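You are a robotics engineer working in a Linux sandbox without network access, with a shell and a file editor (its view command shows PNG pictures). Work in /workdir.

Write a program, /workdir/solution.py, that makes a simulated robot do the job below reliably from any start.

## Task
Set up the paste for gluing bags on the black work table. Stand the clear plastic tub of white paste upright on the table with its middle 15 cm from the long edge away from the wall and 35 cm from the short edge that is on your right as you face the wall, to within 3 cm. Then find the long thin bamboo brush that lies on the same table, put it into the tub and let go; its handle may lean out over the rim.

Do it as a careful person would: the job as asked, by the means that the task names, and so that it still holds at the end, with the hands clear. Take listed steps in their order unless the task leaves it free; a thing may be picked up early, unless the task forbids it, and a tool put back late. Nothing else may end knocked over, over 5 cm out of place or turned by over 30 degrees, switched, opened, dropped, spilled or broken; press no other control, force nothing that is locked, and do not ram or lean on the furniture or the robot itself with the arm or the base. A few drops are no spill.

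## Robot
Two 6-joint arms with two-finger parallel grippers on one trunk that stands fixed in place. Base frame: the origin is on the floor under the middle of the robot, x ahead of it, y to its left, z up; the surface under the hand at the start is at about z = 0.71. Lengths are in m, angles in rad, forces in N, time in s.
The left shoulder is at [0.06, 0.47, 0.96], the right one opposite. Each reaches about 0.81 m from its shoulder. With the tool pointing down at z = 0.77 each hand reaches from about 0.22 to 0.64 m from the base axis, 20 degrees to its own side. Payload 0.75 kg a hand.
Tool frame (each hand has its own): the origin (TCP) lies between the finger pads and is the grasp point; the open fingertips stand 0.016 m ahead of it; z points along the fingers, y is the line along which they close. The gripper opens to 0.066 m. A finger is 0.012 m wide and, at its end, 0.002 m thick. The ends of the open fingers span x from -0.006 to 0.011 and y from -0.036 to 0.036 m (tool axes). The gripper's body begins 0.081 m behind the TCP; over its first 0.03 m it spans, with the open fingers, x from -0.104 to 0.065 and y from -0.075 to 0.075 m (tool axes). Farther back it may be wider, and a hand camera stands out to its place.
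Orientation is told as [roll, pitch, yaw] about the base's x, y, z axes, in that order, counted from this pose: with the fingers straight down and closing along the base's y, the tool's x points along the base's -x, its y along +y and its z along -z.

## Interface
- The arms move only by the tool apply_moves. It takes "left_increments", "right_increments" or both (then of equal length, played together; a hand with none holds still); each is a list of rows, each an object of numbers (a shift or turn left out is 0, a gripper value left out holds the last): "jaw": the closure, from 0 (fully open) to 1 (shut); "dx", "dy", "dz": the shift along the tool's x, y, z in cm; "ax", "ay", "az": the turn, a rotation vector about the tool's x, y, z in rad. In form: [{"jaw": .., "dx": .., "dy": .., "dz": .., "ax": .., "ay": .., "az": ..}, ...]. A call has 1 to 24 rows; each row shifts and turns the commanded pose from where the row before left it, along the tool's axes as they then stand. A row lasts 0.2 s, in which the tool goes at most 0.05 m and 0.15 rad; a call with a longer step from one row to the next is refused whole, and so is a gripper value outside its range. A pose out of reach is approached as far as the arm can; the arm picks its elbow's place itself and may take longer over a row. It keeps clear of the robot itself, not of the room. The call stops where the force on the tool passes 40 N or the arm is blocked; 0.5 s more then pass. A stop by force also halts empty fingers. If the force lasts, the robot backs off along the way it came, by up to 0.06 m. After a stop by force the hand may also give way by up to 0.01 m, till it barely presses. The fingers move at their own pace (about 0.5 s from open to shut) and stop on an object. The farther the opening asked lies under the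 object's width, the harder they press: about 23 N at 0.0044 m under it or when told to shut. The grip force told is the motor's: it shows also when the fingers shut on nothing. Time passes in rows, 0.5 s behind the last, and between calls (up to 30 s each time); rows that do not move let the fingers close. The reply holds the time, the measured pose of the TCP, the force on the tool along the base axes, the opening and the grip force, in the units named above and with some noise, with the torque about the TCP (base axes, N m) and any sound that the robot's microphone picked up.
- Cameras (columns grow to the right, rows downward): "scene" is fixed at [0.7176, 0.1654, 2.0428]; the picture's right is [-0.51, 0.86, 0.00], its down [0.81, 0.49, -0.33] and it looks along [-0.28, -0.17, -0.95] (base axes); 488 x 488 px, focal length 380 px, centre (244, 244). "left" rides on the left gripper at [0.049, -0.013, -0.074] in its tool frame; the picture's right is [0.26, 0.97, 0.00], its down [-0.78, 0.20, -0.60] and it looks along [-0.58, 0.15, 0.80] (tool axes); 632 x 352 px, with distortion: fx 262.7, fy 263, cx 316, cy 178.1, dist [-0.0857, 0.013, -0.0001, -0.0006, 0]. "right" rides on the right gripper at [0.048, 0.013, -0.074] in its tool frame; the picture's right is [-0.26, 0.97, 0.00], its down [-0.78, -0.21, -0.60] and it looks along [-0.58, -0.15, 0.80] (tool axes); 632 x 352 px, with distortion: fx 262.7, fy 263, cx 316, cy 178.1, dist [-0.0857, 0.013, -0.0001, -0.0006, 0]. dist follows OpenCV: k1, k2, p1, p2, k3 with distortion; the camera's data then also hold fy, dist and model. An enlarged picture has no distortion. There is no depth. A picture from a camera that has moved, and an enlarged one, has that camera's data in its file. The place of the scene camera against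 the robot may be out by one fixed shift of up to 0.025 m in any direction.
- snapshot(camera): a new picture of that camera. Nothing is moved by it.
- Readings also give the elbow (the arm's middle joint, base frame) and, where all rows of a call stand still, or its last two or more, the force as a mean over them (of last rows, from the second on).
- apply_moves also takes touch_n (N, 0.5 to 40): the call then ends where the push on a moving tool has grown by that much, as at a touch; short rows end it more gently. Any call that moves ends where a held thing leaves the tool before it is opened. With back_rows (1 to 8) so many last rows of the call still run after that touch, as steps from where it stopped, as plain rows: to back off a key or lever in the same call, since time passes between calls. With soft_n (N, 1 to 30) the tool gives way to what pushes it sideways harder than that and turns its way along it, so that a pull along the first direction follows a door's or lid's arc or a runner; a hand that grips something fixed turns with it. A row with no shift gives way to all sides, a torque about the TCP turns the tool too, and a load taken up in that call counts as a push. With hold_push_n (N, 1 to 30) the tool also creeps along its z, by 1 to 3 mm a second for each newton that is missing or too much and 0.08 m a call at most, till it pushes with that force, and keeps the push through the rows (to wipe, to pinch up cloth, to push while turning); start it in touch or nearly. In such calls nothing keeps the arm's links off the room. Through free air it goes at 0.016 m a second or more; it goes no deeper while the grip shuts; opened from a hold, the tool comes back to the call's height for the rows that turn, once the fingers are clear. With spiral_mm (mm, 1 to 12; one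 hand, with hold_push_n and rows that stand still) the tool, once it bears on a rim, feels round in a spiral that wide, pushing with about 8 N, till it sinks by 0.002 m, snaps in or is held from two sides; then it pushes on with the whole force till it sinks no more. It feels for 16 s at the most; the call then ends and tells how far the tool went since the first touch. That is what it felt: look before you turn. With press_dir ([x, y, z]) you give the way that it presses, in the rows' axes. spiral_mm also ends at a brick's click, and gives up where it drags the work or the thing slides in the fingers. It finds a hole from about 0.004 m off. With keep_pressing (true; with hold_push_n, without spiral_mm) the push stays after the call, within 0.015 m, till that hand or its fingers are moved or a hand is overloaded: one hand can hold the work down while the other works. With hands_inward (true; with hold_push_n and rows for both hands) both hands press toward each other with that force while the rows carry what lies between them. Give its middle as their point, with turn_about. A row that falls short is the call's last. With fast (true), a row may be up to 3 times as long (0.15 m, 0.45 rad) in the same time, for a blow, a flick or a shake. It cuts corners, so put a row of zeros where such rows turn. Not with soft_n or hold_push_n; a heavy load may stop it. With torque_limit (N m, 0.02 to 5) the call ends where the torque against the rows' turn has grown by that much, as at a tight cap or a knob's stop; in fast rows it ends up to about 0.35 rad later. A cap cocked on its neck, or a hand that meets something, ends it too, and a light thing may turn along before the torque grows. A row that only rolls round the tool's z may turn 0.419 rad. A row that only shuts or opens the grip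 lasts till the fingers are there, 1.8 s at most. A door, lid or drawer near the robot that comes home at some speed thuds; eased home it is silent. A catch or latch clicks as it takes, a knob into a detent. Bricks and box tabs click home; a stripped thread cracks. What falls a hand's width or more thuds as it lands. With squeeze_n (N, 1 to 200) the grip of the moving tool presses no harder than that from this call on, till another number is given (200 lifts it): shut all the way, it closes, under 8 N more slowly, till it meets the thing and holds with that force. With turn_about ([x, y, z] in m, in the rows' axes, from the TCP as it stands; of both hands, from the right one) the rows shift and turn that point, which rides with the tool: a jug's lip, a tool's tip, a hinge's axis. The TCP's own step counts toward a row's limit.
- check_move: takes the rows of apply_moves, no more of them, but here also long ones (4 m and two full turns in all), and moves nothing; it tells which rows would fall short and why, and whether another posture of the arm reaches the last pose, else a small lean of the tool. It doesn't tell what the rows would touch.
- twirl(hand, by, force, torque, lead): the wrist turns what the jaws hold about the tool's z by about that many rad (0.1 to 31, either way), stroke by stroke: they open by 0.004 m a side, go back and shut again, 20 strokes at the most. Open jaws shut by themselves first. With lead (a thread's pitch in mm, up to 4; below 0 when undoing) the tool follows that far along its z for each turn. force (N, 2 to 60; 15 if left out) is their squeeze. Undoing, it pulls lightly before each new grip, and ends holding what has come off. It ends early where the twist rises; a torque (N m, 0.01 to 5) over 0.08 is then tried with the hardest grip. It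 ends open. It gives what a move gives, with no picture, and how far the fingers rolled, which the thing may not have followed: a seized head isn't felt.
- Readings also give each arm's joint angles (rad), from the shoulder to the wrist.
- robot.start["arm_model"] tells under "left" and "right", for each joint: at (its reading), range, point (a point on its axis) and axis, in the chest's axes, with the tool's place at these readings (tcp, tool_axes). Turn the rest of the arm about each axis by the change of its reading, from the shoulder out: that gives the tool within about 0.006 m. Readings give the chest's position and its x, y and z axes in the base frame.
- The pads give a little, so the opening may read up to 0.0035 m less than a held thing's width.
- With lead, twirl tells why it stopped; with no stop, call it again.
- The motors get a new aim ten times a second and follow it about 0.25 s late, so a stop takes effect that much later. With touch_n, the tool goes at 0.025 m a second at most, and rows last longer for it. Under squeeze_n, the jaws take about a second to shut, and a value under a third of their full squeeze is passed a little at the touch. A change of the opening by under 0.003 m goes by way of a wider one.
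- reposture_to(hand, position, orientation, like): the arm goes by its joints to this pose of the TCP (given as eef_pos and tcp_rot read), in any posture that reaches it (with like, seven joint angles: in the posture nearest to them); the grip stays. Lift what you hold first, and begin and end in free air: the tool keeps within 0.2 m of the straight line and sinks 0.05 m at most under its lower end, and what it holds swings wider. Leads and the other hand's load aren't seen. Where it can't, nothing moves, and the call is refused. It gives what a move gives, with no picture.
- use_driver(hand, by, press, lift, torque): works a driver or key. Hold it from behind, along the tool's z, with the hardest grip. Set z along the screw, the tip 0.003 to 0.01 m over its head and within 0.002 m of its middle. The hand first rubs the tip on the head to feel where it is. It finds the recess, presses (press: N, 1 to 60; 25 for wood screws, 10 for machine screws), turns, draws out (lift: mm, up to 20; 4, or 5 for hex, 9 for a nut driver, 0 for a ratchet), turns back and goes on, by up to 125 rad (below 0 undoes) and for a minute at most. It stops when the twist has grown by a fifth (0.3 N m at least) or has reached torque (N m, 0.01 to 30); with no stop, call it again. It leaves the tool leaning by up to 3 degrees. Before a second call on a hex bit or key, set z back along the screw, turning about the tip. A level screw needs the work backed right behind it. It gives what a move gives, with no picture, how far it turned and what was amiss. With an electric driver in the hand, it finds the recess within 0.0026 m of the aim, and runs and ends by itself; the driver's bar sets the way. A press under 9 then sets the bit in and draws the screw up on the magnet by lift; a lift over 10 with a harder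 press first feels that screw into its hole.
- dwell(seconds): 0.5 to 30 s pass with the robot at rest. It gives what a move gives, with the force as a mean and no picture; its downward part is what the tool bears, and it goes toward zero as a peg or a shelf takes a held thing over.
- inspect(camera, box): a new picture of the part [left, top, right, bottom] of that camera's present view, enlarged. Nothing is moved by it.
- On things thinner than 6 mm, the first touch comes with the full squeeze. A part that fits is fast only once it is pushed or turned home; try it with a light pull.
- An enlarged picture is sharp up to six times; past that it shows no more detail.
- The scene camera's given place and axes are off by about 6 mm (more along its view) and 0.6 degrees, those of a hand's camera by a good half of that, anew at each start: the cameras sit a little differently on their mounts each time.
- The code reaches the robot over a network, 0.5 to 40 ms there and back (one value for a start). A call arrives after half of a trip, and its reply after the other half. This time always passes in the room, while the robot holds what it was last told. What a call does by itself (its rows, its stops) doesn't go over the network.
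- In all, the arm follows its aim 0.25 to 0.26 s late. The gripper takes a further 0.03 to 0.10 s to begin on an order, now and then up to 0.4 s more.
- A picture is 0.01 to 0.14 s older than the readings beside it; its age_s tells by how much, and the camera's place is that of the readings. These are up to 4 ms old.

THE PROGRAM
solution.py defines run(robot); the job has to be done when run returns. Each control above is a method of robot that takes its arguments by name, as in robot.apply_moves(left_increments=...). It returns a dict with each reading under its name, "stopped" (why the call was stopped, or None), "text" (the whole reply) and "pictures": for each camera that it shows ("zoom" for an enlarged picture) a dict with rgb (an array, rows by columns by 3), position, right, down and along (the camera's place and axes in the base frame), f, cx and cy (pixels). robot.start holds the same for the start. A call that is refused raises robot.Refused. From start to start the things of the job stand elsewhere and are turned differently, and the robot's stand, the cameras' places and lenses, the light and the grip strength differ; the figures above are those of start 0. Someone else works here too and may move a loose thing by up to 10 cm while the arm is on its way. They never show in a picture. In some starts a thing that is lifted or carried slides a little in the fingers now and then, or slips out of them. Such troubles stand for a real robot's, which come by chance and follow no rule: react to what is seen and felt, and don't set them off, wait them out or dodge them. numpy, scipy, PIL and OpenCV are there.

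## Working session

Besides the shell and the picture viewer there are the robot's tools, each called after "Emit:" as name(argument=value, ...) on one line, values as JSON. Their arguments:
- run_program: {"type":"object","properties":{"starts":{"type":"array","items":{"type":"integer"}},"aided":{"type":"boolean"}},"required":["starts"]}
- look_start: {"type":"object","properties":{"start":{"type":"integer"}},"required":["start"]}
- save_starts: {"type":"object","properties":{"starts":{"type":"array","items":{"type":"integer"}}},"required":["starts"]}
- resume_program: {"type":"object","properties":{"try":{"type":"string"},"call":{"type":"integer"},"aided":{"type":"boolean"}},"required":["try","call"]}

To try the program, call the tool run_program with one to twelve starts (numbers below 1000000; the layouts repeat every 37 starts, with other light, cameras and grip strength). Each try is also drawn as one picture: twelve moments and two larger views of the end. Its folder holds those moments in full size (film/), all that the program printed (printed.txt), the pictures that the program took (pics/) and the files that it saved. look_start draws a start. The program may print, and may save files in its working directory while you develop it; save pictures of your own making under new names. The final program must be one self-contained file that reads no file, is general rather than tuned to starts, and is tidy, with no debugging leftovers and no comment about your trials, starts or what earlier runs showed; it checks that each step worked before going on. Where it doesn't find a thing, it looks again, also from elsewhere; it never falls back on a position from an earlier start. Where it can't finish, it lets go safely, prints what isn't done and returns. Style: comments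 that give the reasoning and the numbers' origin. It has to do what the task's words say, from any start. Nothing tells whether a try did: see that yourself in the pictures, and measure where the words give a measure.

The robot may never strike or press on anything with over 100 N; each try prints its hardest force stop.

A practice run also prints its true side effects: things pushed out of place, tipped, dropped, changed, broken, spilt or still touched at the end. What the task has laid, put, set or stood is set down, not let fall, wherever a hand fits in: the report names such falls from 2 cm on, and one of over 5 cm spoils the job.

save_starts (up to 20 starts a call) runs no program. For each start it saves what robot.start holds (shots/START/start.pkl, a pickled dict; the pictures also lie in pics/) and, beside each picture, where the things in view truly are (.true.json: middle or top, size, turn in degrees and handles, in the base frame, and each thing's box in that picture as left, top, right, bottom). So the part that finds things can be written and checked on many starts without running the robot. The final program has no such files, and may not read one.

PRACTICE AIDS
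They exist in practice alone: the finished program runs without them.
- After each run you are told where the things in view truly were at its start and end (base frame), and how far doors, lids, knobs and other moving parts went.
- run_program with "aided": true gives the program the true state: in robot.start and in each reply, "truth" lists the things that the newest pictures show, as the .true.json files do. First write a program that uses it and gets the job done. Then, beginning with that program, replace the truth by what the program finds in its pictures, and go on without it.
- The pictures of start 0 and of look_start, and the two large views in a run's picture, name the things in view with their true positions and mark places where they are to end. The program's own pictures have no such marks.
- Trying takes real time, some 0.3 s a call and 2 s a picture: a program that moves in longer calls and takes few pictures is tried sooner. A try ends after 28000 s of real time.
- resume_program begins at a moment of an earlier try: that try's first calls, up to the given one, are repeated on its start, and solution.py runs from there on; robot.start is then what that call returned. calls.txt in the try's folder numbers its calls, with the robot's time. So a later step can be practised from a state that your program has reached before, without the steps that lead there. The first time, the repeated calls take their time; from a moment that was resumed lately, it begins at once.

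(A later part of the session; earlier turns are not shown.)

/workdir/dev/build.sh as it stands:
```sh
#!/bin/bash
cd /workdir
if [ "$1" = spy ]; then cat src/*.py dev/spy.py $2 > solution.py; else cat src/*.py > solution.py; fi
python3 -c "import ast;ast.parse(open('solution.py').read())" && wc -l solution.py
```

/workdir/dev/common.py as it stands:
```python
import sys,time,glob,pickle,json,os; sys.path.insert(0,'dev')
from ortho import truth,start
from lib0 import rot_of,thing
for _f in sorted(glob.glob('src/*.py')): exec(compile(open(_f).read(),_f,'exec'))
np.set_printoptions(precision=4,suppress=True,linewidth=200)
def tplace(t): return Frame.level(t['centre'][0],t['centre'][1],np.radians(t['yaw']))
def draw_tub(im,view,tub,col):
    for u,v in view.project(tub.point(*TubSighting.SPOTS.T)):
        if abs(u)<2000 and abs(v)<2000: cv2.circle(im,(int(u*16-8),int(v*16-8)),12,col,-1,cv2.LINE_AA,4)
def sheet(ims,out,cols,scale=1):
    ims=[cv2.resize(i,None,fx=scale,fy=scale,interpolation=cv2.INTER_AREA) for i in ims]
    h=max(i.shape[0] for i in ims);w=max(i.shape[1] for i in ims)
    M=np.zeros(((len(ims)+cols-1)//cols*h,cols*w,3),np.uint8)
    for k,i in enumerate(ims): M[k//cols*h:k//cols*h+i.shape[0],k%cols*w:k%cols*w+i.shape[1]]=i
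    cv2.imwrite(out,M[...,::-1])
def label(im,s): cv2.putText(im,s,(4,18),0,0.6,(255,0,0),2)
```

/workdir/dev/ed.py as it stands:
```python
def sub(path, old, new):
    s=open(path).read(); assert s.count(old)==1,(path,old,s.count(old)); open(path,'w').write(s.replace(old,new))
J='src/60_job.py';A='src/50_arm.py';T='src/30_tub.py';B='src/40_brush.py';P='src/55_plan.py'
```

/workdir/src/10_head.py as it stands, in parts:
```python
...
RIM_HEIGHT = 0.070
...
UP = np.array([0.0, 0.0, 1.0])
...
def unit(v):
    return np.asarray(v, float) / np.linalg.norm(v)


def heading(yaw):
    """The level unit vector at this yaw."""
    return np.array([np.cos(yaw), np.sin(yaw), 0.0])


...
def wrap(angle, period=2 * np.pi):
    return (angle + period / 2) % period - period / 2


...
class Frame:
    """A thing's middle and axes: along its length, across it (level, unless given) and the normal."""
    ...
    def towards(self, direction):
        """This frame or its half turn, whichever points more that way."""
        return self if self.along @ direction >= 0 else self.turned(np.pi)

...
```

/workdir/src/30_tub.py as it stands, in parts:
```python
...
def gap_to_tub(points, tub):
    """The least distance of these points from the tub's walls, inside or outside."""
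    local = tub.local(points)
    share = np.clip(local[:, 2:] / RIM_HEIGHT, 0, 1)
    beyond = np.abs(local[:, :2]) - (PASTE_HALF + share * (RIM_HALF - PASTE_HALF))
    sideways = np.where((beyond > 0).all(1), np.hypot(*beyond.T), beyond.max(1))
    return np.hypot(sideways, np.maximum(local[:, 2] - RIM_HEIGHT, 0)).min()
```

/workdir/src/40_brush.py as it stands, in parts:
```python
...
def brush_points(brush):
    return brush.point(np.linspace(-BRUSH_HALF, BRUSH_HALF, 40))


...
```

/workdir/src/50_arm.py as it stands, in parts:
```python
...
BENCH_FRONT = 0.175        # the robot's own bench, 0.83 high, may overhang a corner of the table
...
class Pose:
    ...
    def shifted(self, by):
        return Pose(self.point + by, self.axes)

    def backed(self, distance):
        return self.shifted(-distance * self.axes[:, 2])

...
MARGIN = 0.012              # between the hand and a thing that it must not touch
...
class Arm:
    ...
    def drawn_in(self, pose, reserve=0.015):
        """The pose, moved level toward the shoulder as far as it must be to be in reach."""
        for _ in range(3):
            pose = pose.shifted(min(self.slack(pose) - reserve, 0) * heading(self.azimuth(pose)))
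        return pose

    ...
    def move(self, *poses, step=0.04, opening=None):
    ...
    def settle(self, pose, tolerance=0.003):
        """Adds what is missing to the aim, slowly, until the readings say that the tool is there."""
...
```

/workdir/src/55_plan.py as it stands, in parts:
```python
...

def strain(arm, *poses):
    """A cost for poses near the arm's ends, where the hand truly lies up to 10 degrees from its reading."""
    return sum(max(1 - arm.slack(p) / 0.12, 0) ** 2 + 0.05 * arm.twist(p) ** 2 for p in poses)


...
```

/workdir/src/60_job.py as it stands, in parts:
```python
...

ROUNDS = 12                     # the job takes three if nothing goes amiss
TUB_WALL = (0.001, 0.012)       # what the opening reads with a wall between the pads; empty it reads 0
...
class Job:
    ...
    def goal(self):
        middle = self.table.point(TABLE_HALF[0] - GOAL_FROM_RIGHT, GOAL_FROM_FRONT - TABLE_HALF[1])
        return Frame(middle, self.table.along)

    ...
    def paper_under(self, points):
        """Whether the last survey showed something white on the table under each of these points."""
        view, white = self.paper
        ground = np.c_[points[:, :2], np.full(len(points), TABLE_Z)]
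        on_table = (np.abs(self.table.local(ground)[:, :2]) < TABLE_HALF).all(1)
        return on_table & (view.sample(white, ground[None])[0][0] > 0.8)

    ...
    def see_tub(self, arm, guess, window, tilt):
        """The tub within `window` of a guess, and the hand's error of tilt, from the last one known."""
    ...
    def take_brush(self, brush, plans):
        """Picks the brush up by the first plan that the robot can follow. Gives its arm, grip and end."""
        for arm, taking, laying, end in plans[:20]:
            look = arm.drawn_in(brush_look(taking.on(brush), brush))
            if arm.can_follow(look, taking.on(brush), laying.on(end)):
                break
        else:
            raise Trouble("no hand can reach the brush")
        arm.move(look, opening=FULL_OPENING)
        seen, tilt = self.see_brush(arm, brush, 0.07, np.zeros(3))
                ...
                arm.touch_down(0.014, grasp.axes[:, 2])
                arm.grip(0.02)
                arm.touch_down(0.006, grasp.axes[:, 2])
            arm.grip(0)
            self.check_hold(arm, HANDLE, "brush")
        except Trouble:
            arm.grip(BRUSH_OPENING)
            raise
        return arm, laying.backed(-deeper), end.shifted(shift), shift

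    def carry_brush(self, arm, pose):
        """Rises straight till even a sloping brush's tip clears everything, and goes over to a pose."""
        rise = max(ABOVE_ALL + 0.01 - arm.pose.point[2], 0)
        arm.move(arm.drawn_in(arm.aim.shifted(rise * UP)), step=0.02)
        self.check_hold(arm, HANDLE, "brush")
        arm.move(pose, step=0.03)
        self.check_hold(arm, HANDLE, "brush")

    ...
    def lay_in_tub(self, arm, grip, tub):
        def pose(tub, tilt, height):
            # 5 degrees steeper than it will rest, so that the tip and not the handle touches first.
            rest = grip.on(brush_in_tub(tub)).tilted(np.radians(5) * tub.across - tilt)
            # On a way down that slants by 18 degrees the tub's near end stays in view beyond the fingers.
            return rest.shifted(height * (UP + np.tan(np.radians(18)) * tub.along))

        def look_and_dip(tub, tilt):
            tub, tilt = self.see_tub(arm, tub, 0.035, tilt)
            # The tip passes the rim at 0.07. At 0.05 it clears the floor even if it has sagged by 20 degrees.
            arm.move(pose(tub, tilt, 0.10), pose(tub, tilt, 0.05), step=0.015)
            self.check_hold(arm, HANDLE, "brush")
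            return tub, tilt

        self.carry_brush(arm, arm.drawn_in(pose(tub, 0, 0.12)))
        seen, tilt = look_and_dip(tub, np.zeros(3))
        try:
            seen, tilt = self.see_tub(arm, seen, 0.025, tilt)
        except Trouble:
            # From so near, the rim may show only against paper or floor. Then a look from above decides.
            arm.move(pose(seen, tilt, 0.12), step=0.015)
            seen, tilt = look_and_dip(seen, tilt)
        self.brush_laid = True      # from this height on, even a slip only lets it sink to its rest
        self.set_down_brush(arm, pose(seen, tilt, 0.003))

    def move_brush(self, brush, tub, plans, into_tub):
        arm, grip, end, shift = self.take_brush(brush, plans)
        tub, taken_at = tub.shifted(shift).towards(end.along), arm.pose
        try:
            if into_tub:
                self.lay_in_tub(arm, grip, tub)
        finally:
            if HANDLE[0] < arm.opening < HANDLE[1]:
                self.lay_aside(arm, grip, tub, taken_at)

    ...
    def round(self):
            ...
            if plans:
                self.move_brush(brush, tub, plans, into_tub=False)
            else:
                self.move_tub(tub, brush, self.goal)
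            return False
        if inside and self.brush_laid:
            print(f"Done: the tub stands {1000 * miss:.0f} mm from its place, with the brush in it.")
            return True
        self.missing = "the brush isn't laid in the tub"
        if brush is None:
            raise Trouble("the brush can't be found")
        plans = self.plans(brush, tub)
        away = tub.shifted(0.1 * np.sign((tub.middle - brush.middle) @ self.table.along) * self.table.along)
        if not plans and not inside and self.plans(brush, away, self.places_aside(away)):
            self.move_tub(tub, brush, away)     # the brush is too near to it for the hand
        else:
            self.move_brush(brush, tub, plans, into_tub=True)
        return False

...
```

```bash
cd /workdir && python3 - <<'E'
exec(open('dev/ed.py').read())
sub(P,'''def strain(arm, *poses):''','''def way_out(brush, tub):
    """The shortest level shift after which the brush can rise: under the tub's rim, it would tip the tub."""
    for distance, yaw in product(np.arange(0, 0.1, 0.005), np.radians(np.arange(0, 360, 15))):
        raised = brush_points(brush) + distance * heading(yaw) + RIM_HEIGHT * UP
        if gap_to_tub(raised, tub) > 2 * MARGIN and raised[:, 0].min() > BENCH_FRONT + 2 * MARGIN:
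            return distance * heading(yaw)
    return np.zeros(3)


def strain(arm, *poses):''')
sub(J,'''        """Picks the brush up by the first plan that the robot can follow. Gives its arm, grip and end."""''',
'''        """Grips the brush by the first plan that the robot can follow.

        Gives the plan's arm, grip and end, where the brush was seen, and the scene camera's correction.
        """''')
sub(J,"        return arm, laying.backed(-deeper), end.shifted(shift), shift","        return arm, laying.backed(-deeper), end.shifted(shift), near, shift")
sub(J,'''        arm, grip, end, shift = self.take_brush(brush, plans)
        tub, taken_at = tub.shifted(shift).towards(end.along), arm.pose
        try:
            if into_tub:
''','''        arm, grip, end, brush, shift = self.take_brush(brush, plans)
        tub = tub.shifted(shift).towards(end.along)
        out = way_out(brush, tub)
        taken_at = arm.pose.shifted(out)
        try:
            if out.any():
                arm.move(arm.aim.shifted(out + 0.03 * UP), step=0.01)
                arm.settle(taken_at.shifted(0.02 * UP), tolerance=0.008)
            if into_tub:
''')
sub(J,'''        def look_and_dip(tub, tilt):
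            tub, tilt = self.see_tub(arm, tub, 0.035, tilt)
            # The tip passes the rim at 0.07. At 0.05 it clears the floor even if it has sagged by 20 degrees.
''','''        def look_and_dip(tub, tilt):
            arm.move(arm.drawn_in(pose(tub, tilt, 0.12)), step=0.015)
            tub, tilt = self.see_tub(arm, tub, 0.035, tilt)
''')
sub(J,'''        self.carry_brush(arm, arm.drawn_in(pose(tub, 0, 0.12)))
''','''        # The tip passes the rim at a height of 0.07. A slide in the fingers may lower it by 4 cm, so it
        # comes over the rim at 0.145, and the grip is loosened at 0.05, before it can bear on the floor.
        self.carry_brush(arm, arm.drawn_in(pose(tub, 0, 0.145)))
''')
sub(J,'''            arm.move(pose(seen, tilt, 0.12), step=0.015)
            seen, tilt = look_and_dip(seen, tilt)''','''            seen, tilt = look_and_dip(seen, tilt)''')
sub(J,'''        self.missing = "the brush isn't laid in the tub"
        if brush is None:''','''        self.missing = "the brush isn't laid in the tub"
        self.brush_laid = inside        # one that fell in gets one try at being laid properly
        if brush is None:''')
sub(J,"ROUNDS = 12  ","ROUNDS = 20  ")
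sub(J,'''        """Whether the last survey showed something white on the table under each of these points."""''','''        """Whether the last survey showed paper or card (0.75 as white) on the table under each of these points."""''')
sub(J,"[0][0] > 0.8)","[0][0] > 0.65)")
E
sed -n '/def lay_in_tub/,/@staticmethod/p' src/60_job.py
cat > dev/mover.py <<'E'
exec(open('dev/common.py').read())
import re
for d in sorted(glob.glob('runs/0*_start*')):
    if not os.path.exists(d+'/trace.txt'): continue
    prev={}
    for l in open(d+'/trace.txt'):
        m=re.search(r' o=([0-9.]+)',l)
        for k,x,y,z,yaw in re.findall(r'\| ([BT]) \[([-0-9.]+), ([-0-9.]+), ([-0-9.]+)\] y(-?\d+)',l):
            p=np.array([float(x),float(y),float(z)])
            if k in prev and abs(p[2]-prev[k][2])<0.003 and p[2]<0.75 and m and float(m.group(1))>0.032 and np.linalg.norm(p-prev[k])>0.02:
                v=p-prev[k];print(d[5:],k,prev[k][:2],'->',p[:2],'len %.0f dir %.0f rel %.0f'%(1000*np.linalg.norm(v),np.degrees(np.arctan2(v[1],v[0])),np.degrees(wrap(np.arctan2(v[1],v[0])-np.radians(float(yaw)),np.pi))))
            prev[k]=p
E
python3 dev/mover.py
```

```text
    def lay_in_tub(self, arm, grip, tub):
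        def pose(tub, tilt, height):
            # 5 degrees steeper than it will rest, so that the tip and not the handle touches first.
            rest = grip.on(brush_in_tub(tub)).tilted(np.radians(5) * tub.across - tilt)
            # On a way down that slants by 18 degrees the tub's near end stays in view beyond the fingers.
            return rest.shifted(height * (UP + np.tan(np.radians(18)) * tub.along))

        def look_and_dip(tub, tilt):
            arm.move(arm.drawn_in(pose(tub, tilt, 0.12)), step=0.015)
            tub, tilt = self.see_tub(arm, tub, 0.035, tilt)
            arm.move(pose(tub, tilt, 0.10), pose(tub, tilt, 0.05), step=0.015)
            self.check_hold(arm, HANDLE, "brush")
            return tub, tilt

        # The tip passes the rim at a height of 0.07. A slide in the fingers may lower it by 4 cm, so it
        # comes over the rim at 0.145, and the grip is loosened at 0.05, before it can bear on the floor.
        self.carry_brush(arm, arm.drawn_in(pose(tub, 0, 0.145)))
        seen, tilt = look_and_dip(tub, np.zeros(3))
        try:
            seen, tilt = self.see_tub(arm, seen, 0.025, tilt)
        except Trouble:
            # From so near, the rim may show only against paper or floor. Then a look from above decides.
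            seen, tilt = look_and_dip(seen, tilt)
        self.brush_laid = True      # from this height on, even a slip only lets it sink to its rest
        self.set_down_brush(arm, pose(seen, tilt, 0.003))

    def move_brush(self, brush, tub, plans, into_tub):
        arm, grip, end, brush, shift = self.take_brush(brush, plans)
        tub = tub.shifted(shift).towards(end.along)
        out = way_out(brush, tub)
        taken_at = arm.pose.shifted(out)
        try:
            if out.any():
                arm.move(arm.aim.shifted(out + 0.03 * UP), step=0.01)
                arm.settle(taken_at.shifted(0.02 * UP), tolerance=0.008)
            if into_tub:
                self.lay_in_tub(arm, grip, tub)
        finally:
            if HANDLE[0] < arm.opening < HANDLE[1]:
                self.lay_aside(arm, grip, tub, taken_at)

    @staticmethod
007_start11 B [ 0.556 -0.314] -> [ 0.529 -0.32 ] len 28 dir -167 rel -67
008_start3 B [ 0.413 -0.357] -> [ 0.385 -0.395] len 47 dir -126 rel 54
008_start3 B [ 0.385 -0.395] -> [ 0.367 -0.419] len 30 dir -127 rel 53
008_start8 B [ 0.429 -0.261] -> [ 0.516 -0.244] len 89 dir 11 rel 16
009_start19 B [ 0.535 -0.369] -> [ 0.568 -0.33 ] len 51 dir 50 rel 44
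010_start20 B [ 0.396 -0.412] -> [ 0.446 -0.383] len 58 dir 30 rel 72
010_start21 B [ 0.512 -0.354] -> [ 0.509 -0.333] len 21 dir 98 rel 86
010_start27 B [ 0.532 -0.224] -> [ 0.54  -0.289] len 65 dir -83 rel 83
011_start21 B [ 0.565 -0.378] -> [ 0.589 -0.359] len 31 dir 38 rel 15
011_start31 B [ 0.488 -0.313] -> [ 0.501 -0.271] len 44 dir 73 rel 60
011_start34 B [ 0.411 -0.3  ] -> [ 0.393 -0.364] len 66 dir -106 rel 65
011_start38 B [ 0.476 -0.198] -> [ 0.508 -0.207] len 33 dir -16 rel -11
012_start44 B [ 0.457 -0.388] -> [ 0.399 -0.365] len 62 dir 158 rel 54
014_start55 B [ 0.556 -0.299] -> [ 0.476 -0.308] len 81 dir -174 rel 77
014_start62 B [ 0.459 -0.189] -> [ 0.414 -0.207] len 48 dir -158 rel -64
014_start62 B [ 0.412 -0.208] -> [ 0.385 -0.217] len 28 dir -162 rel -60
```

```bash
cd /workdir && cat > /tmp/f.py <<'E'

_state = {}
_goal = Job.goal.fget
_sv2 = Job.survey
def _s2(self):
    t, b = _sv2(self)
    if 'shift' not in _state:
        g = _goal(self); pts = brush_points(b)
        near = pts[np.argmin(np.linalg.norm(pts - g.middle, axis=1))]
        u = unit((near - g.middle) * (1, 1, 0))
        k = next(k for k in np.arange(-0.1, 0.4, 0.002) if gap_to_tub(pts, Frame(g.middle + k * u, t.along)) < 0.02)
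        _state['shift'] = k * u; print('FAULT goal', k * u)
    return t, b
Job.survey = _s2
Job.goal = property(lambda self: _goal(self).shifted(_state.get('shift', 0)))
Job.in_the_way = lambda *a: False
_wo = way_out
def way_out(b, t):
    r = _wo(b, t); print('way out', r); return r
ROUNDS = 9
E
dev/build.sh spy /tmp/f.py
```

```text
1374 solution.py
```

Emit:
run_program(starts=[33,40,41,44,55,61,62,47], aided=true)

```text
start 33: the program ran to its end; ended at 92 s after 68 calls; force stops 0; side effects: none; picture: runs/015_start33/film.png
truly, at the start (base frame, m): clear paste tub middle [0.405, 0.091, 0.745], turned -90.0 degrees; black work table top [0.61, 0.2, 0.71], turned -90.0 degrees; bamboo paste brush middle [0.553, -0.307, 0.715], turned 82.0 degrees; unfinished paper bag middle [0.598, 0.065, 0.712], its own corners [[0.594, 0.0, 0.716], [0.602, 0.0, 0.716], [0.703, 0.2, 0.711], [0.493, 0.2, 0.711]], 85% lying open; yellow card former middle [0.598, 0.192, 0.711], turned 0.0 degrees
truly, at the end (base frame, m): clear paste tub middle [0.504, -0.132, 0.745], turned -91.0 degrees; black work table top [0.61, 0.2, 0.71], turned -90.0 degrees; bamboo paste brush middle [0.504, -0.182, 0.766], turned 89.0 degrees
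#0 start | T [0.405, 0.091, 0.745] y-90 t0 z0.71 | B [0.553, -0.307, 0.715] y82 t0 z0.709
FAULT goal [ 0.1076 -0.0765  0.    ]
Looking again: the brush isn't where it was.
way out [0.005 0.    0.   ]
Done: the tub stands 9 mm from its place, with the brush in it.

start 40: the program ran to its end; ended at 79 s after 58 calls; force stops 0; side effects: none; picture: runs/015_start40/film.png
truly, at the start (base frame, m): clear paste tub middle [0.327, 0.095, 0.745], turned -90.0 degrees; black work table top [0.609, 0.15, 0.71], turned -90.0 degrees; bamboo paste brush middle [0.556, -0.231, 0.715], turned 111.0 degrees; yellow card former middle [0.598, 0.143, 0.711], turned 0.0 degrees; unfinished paper bag middle [0.598, 0.015, 0.712], its own corners [[0.594, -0.05, 0.716], [0.602, -0.05, 0.716], [0.703, 0.15, 0.711], [0.493, 0.15, 0.711]], 85% lying open; paper bag middle [0.772, -0.248, 0.79], its own corners [[0.705, -0.236, 0.792], [0.704, -0.244, 0.792], [0.891, -0.369, 0.79], [0.916, -0.16, 0.789]], 81% lying open
truly, at the end (base frame, m): clear paste tub middle [0.444, -0.102, 0.745], turned -90.0 degrees; black work table top [0.609, 0.15, 0.71], turned -90.0 degrees; bamboo paste brush middle [0.442, -0.151, 0.766], turned 90.0 degrees
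#0 start | T [0.327, 0.095, 0.745] y-90 t0 z0.71 | B [0.556, -0.231, 0.715] y111 t0 z0.709
FAULT goal [ 0.0497 -0.0056  0.    ]
way out [0.03 0.   0.  ]
Done: the tub stands 5 mm from its place, with the brush in it.

start 41: the program ran to its end; ended at 113 s after 78 calls; force stops 0; side effects: none; picture: runs/015_start41/film.png
truly, at the start (base frame, m): clear paste tub middle [0.352, 0.271, 0.745], turned -90.0 degrees; black work table top [0.61, 0.15, 0.71], turned -90.0 degrees; bamboo paste brush middle [0.49, -0.359, 0.715], turned -77.0 degrees; unfinished paper bag middle [0.598, 0.015, 0.712], its own corners [[0.594, -0.05, 0.716], [0.602, -0.05, 0.716], [0.703, 0.15, 0.711], [0.493, 0.15, 0.711]], 85% lying open; yellow card former middle [0.598, 0.142, 0.711], turned 0.0 degrees; paper bag middle [0.772, -0.248, 0.79], its own corners [[0.705, -0.236, 0.792], [0.704, -0.244, 0.792], [0.891, -0.369, 0.79], [0.916, -0.16, 0.789]], 81% lying open
truly, at the end (base frame, m): clear paste tub middle [0.412, -0.135, 0.745], turned -93.0 degrees; black work table top [0.61, 0.15, 0.71], turned -90.0 degrees; bamboo paste brush middle [0.41, -0.185, 0.766], turned 87.0 degrees
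#0 start | T [0.352, 0.271, 0.745] y-90 t0 z0.71 | B [0.49, -0.359, 0.715] y-77 t0 z0.709
FAULT goal [ 0.0193 -0.0373  0.    ]
way out [-0.    -0.035  0.   ]
Done: the tub stands 2 mm from its place, with the brush in it.

start 44: the program ran to its end; ended at 95 s after 70 calls; force stops 0; side effects: none; picture: runs/015_start44/film.png
truly, at the start (base frame, m): clear paste tub middle [0.406, 0.128, 0.745], turned -90.0 degrees; black work table top [0.61, 0.1, 0.71], turned -90.0 degrees; bamboo paste brush middle [0.479, -0.396, 0.715], turned 105.0 degrees; unfinished paper bag middle [0.598, -0.035, 0.712], its own corners [[0.594, -0.1, 0.716], [0.602, -0.1, 0.716], [0.703, 0.1, 0.711], [0.493, 0.1, 0.711]], 85% lying open; yellow card former middle [0.598, 0.092, 0.711], turned 0.0 degrees
truly, at the end (base frame, m): clear paste tub middle [0.407, -0.187, 0.745], turned -91.0 degrees; black work table top [0.61, 0.1, 0.71], turned -90.0 degrees; bamboo paste brush middle [0.403, -0.237, 0.766], turned 87.0 degrees
#0 start | T [0.406, 0.128, 0.745] y-90 t0 z0.71 | B [0.479, -0.396, 0.715] y105 t0 z0.709
FAULT goal [ 0.0132 -0.0291  0.    ]
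Looking again: the brush isn't where it was.
way out [0. 0. 0.]
Done: the tub stands 9 mm from its place, with the brush in it.

start 55: the program ran to its end; ended at 79 s after 57 calls; force stops 0; side effects: none; picture: runs/015_start55/film.png
truly, at the start (base frame, m): clear paste tub middle [0.303, 0.118, 0.745], turned -90.0 degrees; black work table top [0.61, 0.15, 0.71], turned -90.0 degrees; bamboo paste brush middle [0.564, -0.298, 0.715], turned -76.0 degrees; unfinished paper bag middle [0.598, 0.015, 0.712], its own corners [[0.594, -0.05, 0.716], [0.602, -0.05, 0.716], [0.703, 0.15, 0.711], [0.493, 0.15, 0.711]], 85% lying open; yellow card former middle [0.598, 0.142, 0.711], turned 0.0 degrees
truly, at the end (base frame, m): clear paste tub middle [0.468, -0.144, 0.745], turned -91.0 degrees; black work table top [0.61, 0.15, 0.71], turned -90.0 degrees; bamboo paste brush middle [0.473, -0.095, 0.766], turned -88.0 degrees
#0 start | T [0.303, 0.118, 0.745] y-90 t0 z0.71 | B [0.564, -0.298, 0.715] y-76 t0 z0.709
FAULT goal [ 0.0733 -0.0369  0.    ]
way out [0.035 0.    0.   ]
Done: the tub stands 11 mm from its place, with the brush in it.

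start 61: the program ran to its end; ended at 79 s after 56 calls; force stops 0; side effects: none; picture: runs/015_start61/film.png
truly, at the start (base frame, m): clear paste tub middle [0.31, 0.153, 0.745], turned -90.0 degrees; black work table top [0.61, 0.15, 0.71], turned -90.0 degrees; bamboo paste brush middle [0.571, -0.279, 0.715], turned -92.0 degrees; yellow card former middle [0.598, 0.142, 0.711], turned 0.0 degrees; unfinished paper bag middle [0.598, 0.015, 0.712], its own corners [[0.594, -0.05, 0.716], [0.602, -0.05, 0.716], [0.703, 0.15, 0.711], [0.493, 0.15, 0.711]], 85% lying open
truly, at the end (base frame, m): clear paste tub middle [0.504, -0.132, 0.746], turned -90.0 degrees; black work table top [0.61, 0.15, 0.71], turned -90.0 degrees; bamboo paste brush middle [0.508, -0.082, 0.766], turned -91.0 degrees
#0 start | T [0.31, 0.153, 0.745] y-90 t0 z0.71 | B [0.571, -0.279, 0.715] y-92 t0 z0.709
FAULT goal [ 0.1138 -0.0313  0.    ]
way out [0.03 0.   0.  ]
Done: the tub stands 3 mm from its place, with the brush in it.

start 62: the program ran to its end; ended at 81 s after 60 calls; force stops 0; side effects: none; picture: runs/015_start62/film.png
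truly, at the start (base frame, m): clear paste tub middle [0.357, 0.037, 0.745], turned -90.0 degrees; black work table top [0.61, 0.15, 0.71], turned -90.0 degrees; bamboo paste brush middle [0.538, -0.263, 0.715], turned 83.0 degrees; yellow card former middle [0.598, 0.142, 0.711], turned 0.0 degrees; unfinished paper bag middle [0.598, 0.015, 0.712], its own corners [[0.594, -0.05, 0.716], [0.602, -0.05, 0.716], [0.703, 0.15, 0.711], [0.493, 0.15, 0.711]], 85% lying open
truly, at the end (base frame, m): clear paste tub middle [0.476, -0.117, 0.746], turned -89.0 degrees; black work table top [0.61, 0.15, 0.71], turned -90.0 degrees; bamboo paste brush middle [0.471, -0.167, 0.766], turned 92.0 degrees
#0 start | T [0.357, 0.037, 0.745] y-90 t0 z0.71 | B [0.538, -0.263, 0.715] y83 t0 z0.709
FAULT goal [ 0.0913 -0.0222  0.    ]
way out [0.035 0.    0.   ]
Done: the tub stands 2 mm from its place, with the brush in it.

start 47: the program ran to its end; ended at 65 s after 50 calls; force stops 0; side effects: none; picture: runs/015_start47/film.png
truly, at the start (base frame, m): clear paste tub middle [0.583, 0.2, 0.745], turned -135.0 degrees; black work table top [0.749, -0.042, 0.71], turned -135.0 degrees; bamboo paste brush middle [0.311, -0.195, 0.715], turned 134.0 degrees; unfinished paper bag middle [0.645, -0.129, 0.712], its own corners [[0.597, -0.172, 0.716], [0.602, -0.178, 0.716], [0.815, -0.108, 0.711], [0.666, 0.041, 0.711]], 85% lying open
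truly, at the end (base frame, m): clear paste tub middle [0.369, -0.122, 0.745], turned -134.0 degrees; black work table top [0.749, -0.042, 0.71], turned -135.0 degrees; bamboo paste brush middle [0.311, -0.195, 0.715], turned 134.0 degrees
#0 start | T [0.583, 0.2, 0.745] y-135 t0 z0.71 | B [0.311, -0.195, 0.715] y134 t0 z0.709
FAULT goal [-0.053  -0.0516  0.    ]
Looking again: no hand can reach the brush.
Looking again: no hand can reach the brush.
Looking again: no hand can reach the brush.
Looking again: no hand can reach the brush.
Looking again: no hand can reach the brush.
Looking again: no hand can reach the brush.
Looking again: no hand can reach the brush.
Looking again: no hand can reach the brush.
Not done: the brush isn't laid in the tub.
```

```bash
cd /workdir; wc -l src/*.py; cat src/05_doc.py src/10_head.py src/55_plan.py
```

```text
   10 src/05_doc.py
  180 src/10_head.py
   77 src/20_table.py
  160 src/30_tub.py
  150 src/40_brush.py
  227 src/50_arm.py
  106 src/55_plan.py
  382 src/60_job.py
 1292 total
"""Stands the tub of paste at its place on the work table and lays the brush in it.

The job runs in rounds. Each round looks at the table with both hands out of the way, picks the
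one step that is still missing, and does it. The next round's look is the check of that step,
and it is also the answer to any trouble: a thing that was moved, missed or lost on the way.

The scene camera measures the things against the table's edges. It is centimetres out against
the arms, so a hand's own camera guides each grasp and the brush's way into the tub.
Lengths are in metres, angles in radians, and places in the robot's base frame.
"""
from functools import partial
from itertools import product

import cv2
import numpy as np
from scipy.optimize import least_squares
from scipy.spatial.distance import cdist
from scipy.spatial.transform import Rotation

# ---- The job (from the task's words), in metres ----
GOAL_FROM_FRONT = 0.15      # the tub's middle from the long edge away from the wall
GOAL_FROM_RIGHT = 0.35      # ... and from the short edge on the right
GOAL_TOLERANCE = 0.03

# ---- The things, measured in enlarged pictures, in metres ----
TABLE_Z = 0.71
TABLE_HALF = np.array([0.60, 0.37])
RIM_HALF = np.array([0.106, 0.0735])     # the bright bead round the tub's top
RIM_HEIGHT = 0.070
PASTE_HALF = np.array([0.073, 0.049])    # the paste covers the tub's floor
PASTE_HEIGHT = 0.007
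WOOD_LENGTH = 0.220                      # the bamboo part of the brush
HEAD_LENGTH = 0.040                      # ferrule and bristles
BRUSH_RADIUS = 0.0057
BRUSH_HALF = (WOOD_LENGTH + HEAD_LENGTH) / 2
NECK = BRUSH_HALF - HEAD_LENGTH          # from the brush's middle to where the bamboo ends

UP = np.array([0.0, 0.0, 1.0])


# --------------------------------------------------------------------------
# Geometry
# --------------------------------------------------------------------------

def unit(v):
    return np.asarray(v, float) / np.linalg.norm(v)


def heading(yaw):
    """The level unit vector at this yaw."""
    return np.array([np.cos(yaw), np.sin(yaw), 0.0])


def turn(rotvec):
    return Rotation.from_rotvec(rotvec).as_matrix()


def wrap(angle, period=2 * np.pi):
    return (angle + period / 2) % period - period / 2


def outline(half, count):
    """Evenly spaced points and outward normals of a box with rounded corners.

    A superellipse of exponent 6.5 matches both the tub's rim and its floor.
    """
    t = np.linspace(0, 2 * np.pi, 2001)
    ray = np.c_[np.cos(t), np.sin(t)]
    dense = ray * half / (np.abs(ray) ** 6.5).sum(1, keepdims=True) ** (1 / 6.5)
    arc = np.r_[0, np.cumsum(np.linalg.norm(np.diff(dense, axis=0), axis=1))]
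    at = np.linspace(0, arc[-1], count, endpoint=False)
    points = np.c_[np.interp(at, arc, dense[:, 0]), np.interp(at, arc, dense[:, 1])]
    normals = np.sign(points) * np.abs(points / half) ** 5.5 / half
    return points, normals / np.linalg.norm(normals, axis=1, keepdims=True)


class Frame:
    """A thing's middle and axes: along its length, across it (level, unless given) and the normal."""

    def __init__(self, middle, along, across=None):
        self.middle = np.array(middle, float)
        self.along = unit(along)
        self.across = unit(np.cross(UP, along) if across is None else across)
        self.normal = np.cross(self.along, self.across)
        self.axes = np.c_[self.along, self.across, self.normal]
        self.yaw = np.arctan2(self.along[1], self.along[0])
        self.slope = np.arcsin(self.along[2])

    @staticmethod
    def level(x, y, yaw, z=TABLE_Z):
        return Frame((x, y, z), heading(yaw))

    def point(self, along, across=0.0, height=0.0):
        along, across, height = (np.asarray(v, float)[..., None] for v in (along, across, height))
        return self.middle + along * self.along + across * self.across + height * self.normal

    def local(self, points):
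        return (np.asarray(points) - self.middle) @ self.axes

    def shifted(self, by):
        return Frame(self.middle + by, self.along, self.across)

    def turned(self, angle):
        rotation = turn(angle * self.normal)
        return Frame(self.middle, rotation @ self.along, rotation @ self.across)

    def towards(self, direction):
        """This frame or its half turn, whichever points more that way."""
        return self if self.along @ direction >= 0 else self.turned(np.pi)

    def carried(self, source, target):
        """The frame that lies to `target` as this one does to `source`."""
        rotation = target.axes @ source.axes.T
        return Frame(target.point(*source.local(self.middle)), rotation @ self.along, rotation @ self.across)


class View:
    """One picture with its camera: projects base-frame points and samples the picture there."""

    def __init__(self, picture):
        self.rgb = np.asarray(picture["rgb"], np.float32)
        self.position = np.array(picture["position"], float)
        # The given axes are rounded; make them exactly square to each other.
        self.axes = Rotation.from_matrix([picture["right"], picture["down"], picture["along"]]).as_matrix()
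        self.f = np.array([picture["f"], picture.get("fy", picture["f"])], float)
        self.centre = np.array([picture["cx"], picture["cy"]], float)
        self.radial = np.array(picture.get("dist", (0.0, 0.0))[:2], float)
        self.size = np.array(self.rgb.shape[1::-1])
        self.free = np.ones(self.rgb.shape[:2], np.float32)     # 0 where a finger is in the way
        # Logarithms make contrasts independent of the light; the offset tames the grain in black.
        self.light = np.log(self.rgb.mean(2) + 10)
        self.warmth = np.log(self.rgb[..., 0] + 20) - np.log(self.rgb[..., 2] + 20)

    def moved(self, shift=(0, 0, 0), rotvec=(0, 0, 0), about=(0, 0, 0)):
        """The same picture with its camera's pose corrected."""
        other = object.__new__(View)
        other.__dict__.update(self.__dict__)
        rotation = turn(rotvec)
        other.position = about + rotation @ (self.position - about) + shift
        other.axes = self.axes @ rotation.T
        return other

    def project(self, points):
        local = (np.asarray(points) - self.position) @ self.axes.T
        # Points behind or far beside the camera land outside the picture, not on a folded lens model.
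        flat = np.clip(local[..., :2] / np.maximum(local[..., 2:], 1e-3), -3, 3)
        r2 = (flat ** 2).sum(-1, keepdims=True)
        return self.centre + self.f * flat * (1 + self.radial[0] * r2 + self.radial[1] * r2 ** 2)

    def ray(self, pixels):
        seen = (np.asarray(pixels, float) - self.centre) / self.f
        flat = seen
        for _ in range(12):
            r2 = (flat ** 2).sum(-1, keepdims=True)
            flat = seen / (1 + self.radial[0] * r2 + self.radial[1] * r2 ** 2)
        return flat @ self.axes[:2] + self.axes[2]

    def meet(self, pixels, plane):
        """Where these pixels' rays meet the plane of a frame."""
        ray = self.ray(pixels)
        return self.position + ray * ((plane.middle - self.position) @ plane.normal / (ray @ plane.normal))[..., None]

    def sample(self, layer, points):
        """A layer's values at a 2-D array of points, and where they are really seen."""
        pixels = (self.project(points) - 0.5).astype(np.float32)
        values = cv2.remap(layer, pixels, None, cv2.INTER_LINEAR, borderMode=cv2.BORDER_REPLICATE)
        return values, cv2.remap(self.free, pixels, None, cv2.INTER_LINEAR) > 0.99

    def hide(self, corners):
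        """Marks what a convex body covers as not free."""
        cv2.fillConvexPoly(self.free, cv2.convexHull(self.project(corners).astype(np.int32)), 0)

    def flatten(self, layer, frame, half, cell):
        """A layer as it lies in a frame's plane (rows along, columns across), with `seen` and the points."""
        along, across = (cell * np.arange(-round(h / cell), round(h / cell) + 1) for h in half)
        points = frame.point(along[:, None], across[None, :])
        return (*self.sample(layer, points), points)


def slid(image, rows, columns):
    """image[r + rows, c + columns] at [r, c], with zeros from outside."""
    return cv2.warpAffine(image, np.float32([[1, 0, -columns], [0, 1, -rows]]), image.shape[::-1])


def peak_offset(profile, index):
    """The sub-sample place of each row's peak, by a parabola through three samples."""
    rows = np.arange(len(profile))
    index = np.clip(index, 1, profile.shape[1] - 2)
    before, at, after = (profile[rows, index + k] for k in (-1, 0, 1))
    return index + np.clip(0.5 * (before - after) / np.minimum(before - 2 * at + after, -1e-6), -1, 1)


# --------------------------------------------------------------------------
# Choosing grips
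# --------------------------------------------------------------------------

def wall_grip(wall, side):
    """One finger inside a wall of the tub (0 to 3, short ones even) and one outside, 14 mm under the rim.

    The pads lean as the wall does. A short wall takes 2 degrees more, by which the far end sags.
    """
    distance, lean = ((0.094, np.radians(24)), (0.063, np.radians(18)))[wall % 2]
    outward = wall * np.pi / 2
    return Pose.facing(distance * heading(outward) + 0.056 * UP, outward + side * np.pi / 2,
                       lean * heading(outward + np.pi / 2))


def brush_grip(yaw, shift, pitch, roll=0.0):
    """Across the handle with the fingertips level with its underside; `pitch` leans the hand to the butt."""
    return Pose.facing((shift, 0, 0), yaw, (roll, -pitch, 0)).backed(FINGERTIP - BRUSH_RADIUS)


def brush_in_tub(tub):
    """The brush at rest in the tub: its tip in the paste, its handle on the rim of a short wall.

    The tip is 18 mm short of the far wall's foot, and the brush's middle is 42 mm inside the rim,
    so it goes in and stays in even if it is 2 cm out along its length.
    """
    tip = tub.point(PASTE_HALF[0] - 0.018, 0, PASTE_HEIGHT)
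    along = unit(tip - tub.point(-RIM_HALF[0], 0, RIM_HEIGHT + BRUSH_RADIUS))
    return Frame(tip - BRUSH_HALF * along, along)


def tub_look(grasp, tub):
    """A pose near a grasp from which the whole tub shows beyond the fingertips."""
    return Pose(tub.point(0, 0, RIM_HEIGHT / 2) - grasp.axes @ (-0.09, 0, 0.18), grasp.axes)


def brush_look(grasp, brush):
    """A pose over one end of the brush, from which all of it shows between the open fingers."""
    back = np.sign(grasp.axes[:, 0] @ brush.along) * brush.along
    look = Pose.facing(brush.middle + 0.11 * back + 0.12 * UP, grasp.lean_and_yaw()[1])
    return look.shifted(0.06 * UP) if meets_bench(look) else look


def way_out(brush, tub):
    """The shortest level shift after which the brush can rise: under the tub's rim, it would tip the tub."""
    for distance, yaw in product(np.arange(0, 0.1, 0.005), np.radians(np.arange(0, 360, 15))):
        raised = brush_points(brush) + distance * heading(yaw) + RIM_HEIGHT * UP
        if gap_to_tub(raised, tub) > 2 * MARGIN and raised[:, 0].min() > BENCH_FRONT + 2 * MARGIN:
            return distance * heading(yaw)
    return np.zeros(3)


def strain(arm, *poses):
    """A cost for poses near the arm's ends, where the hand truly lies up to 10 degrees from its reading."""
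    return sum(max(1 - arm.slack(p) / 0.12, 0) ** 2 + 0.05 * arm.twist(p) ** 2 for p in poses)


def farthest_leg(arm, grip, tub, goal):
    """The tub's frame as near to the goal as this grip can bring it, or None. Its yaw stays."""
    way = (goal.middle - tub.middle) * (1, 1, 0)
    ends = (tub.shifted(share * way) for share in np.arange(1, 0.25, -0.05))
    return next((end for end in ends if arm.reaches(grip.on(end), 0.02)), None)


def tub_plans(arms, tub, brush, goal):
    """(arm, grip) for moving the tub, best first. What one arm leaves of the way, a later round does."""
    plans = []
    for arm, wall, side in product(arms, range(4), (-1, 1)):
        grip = wall_grip(wall, side)
        grasp, end = grip.on(tub), farthest_leg(arm, grip, tub, goal)
        if end is None or not arm.reaches(grasp, 0.02) or not arm.reaches(arm.drawn_in(tub_look(grasp, tub), 0.02)):
            continue
        if brush and cdist(grasp.place(HAND_AT_TUB), brush_points(brush)).min() < MARGIN + BRUSH_RADIUS:
            continue
        # A short wall is better to see, and has more room inside it for the finger.
        cost = strain(arm, grasp, grip.on(end)) + wall % 2 + 30 * np.linalg.norm((end.middle - goal.middle)[:2])
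        plans.append((cost, arm, grip))
    return [plan[1:] for plan in sorted(plans, key=lambda plan: plan[0])]


def brush_plans(arms, brush, tub, ends, paper_under):
    """(arm, grip when taking, grip when laying, end) for bringing the brush to one of `ends`, best first.

    The handle is round, so a hand that has to roll to reach it can stand upright again to lay it.
    """
    plans = []
    for arm, yaw, shift, pitch in product(arms, (0, np.pi), (0.015, -0.005, 0.035), np.radians((10, 0, 20))):
        laying = brush_grip(yaw, shift, pitch)
        end_costs = [(strain(arm, laying.on(end)), k) for k, end in enumerate(ends)
                     if arm.reaches(laying.on(end), 0.02)
                     and gap_to_tub(laying.on(end).place(HAND_AT_BRUSH), tub) > 1.5 * MARGIN]
        for roll in np.radians((0, -10, 10, -20, 20)) if end_costs else ():
            taking = brush_grip(yaw, shift, pitch, roll)
            grasp = taking.on(brush)
            hand = grasp.place(HAND_AT_BRUSH)
            if not arm.reaches(grasp) or gap_to_tub(hand, tub) < MARGIN:
                continue
            # The stacks of paper are 9 cm high, and a picture doesn't tell them from a flat sheet.
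            low = np.maximum(TABLE_Z + 0.09 + MARGIN - hand[:, 2], 0) * paper_under(hand)
            # The first of each choice is the best: the most room in the tub, and the most of it in view.
            oddness = 0.2 * yaw + 20 * abs(shift - 0.015) + 2 * abs(pitch - np.radians(10)) + 8 * roll ** 2
            cost = strain(arm, grasp) + min(end_costs)[0] + 40 * low.max() + oddness
            plans.append((cost, arm, taking, laying, ends[min(end_costs)[1]]))
    return [plan[1:] for plan in sorted(plans, key=lambda plan: plan[0])]
```

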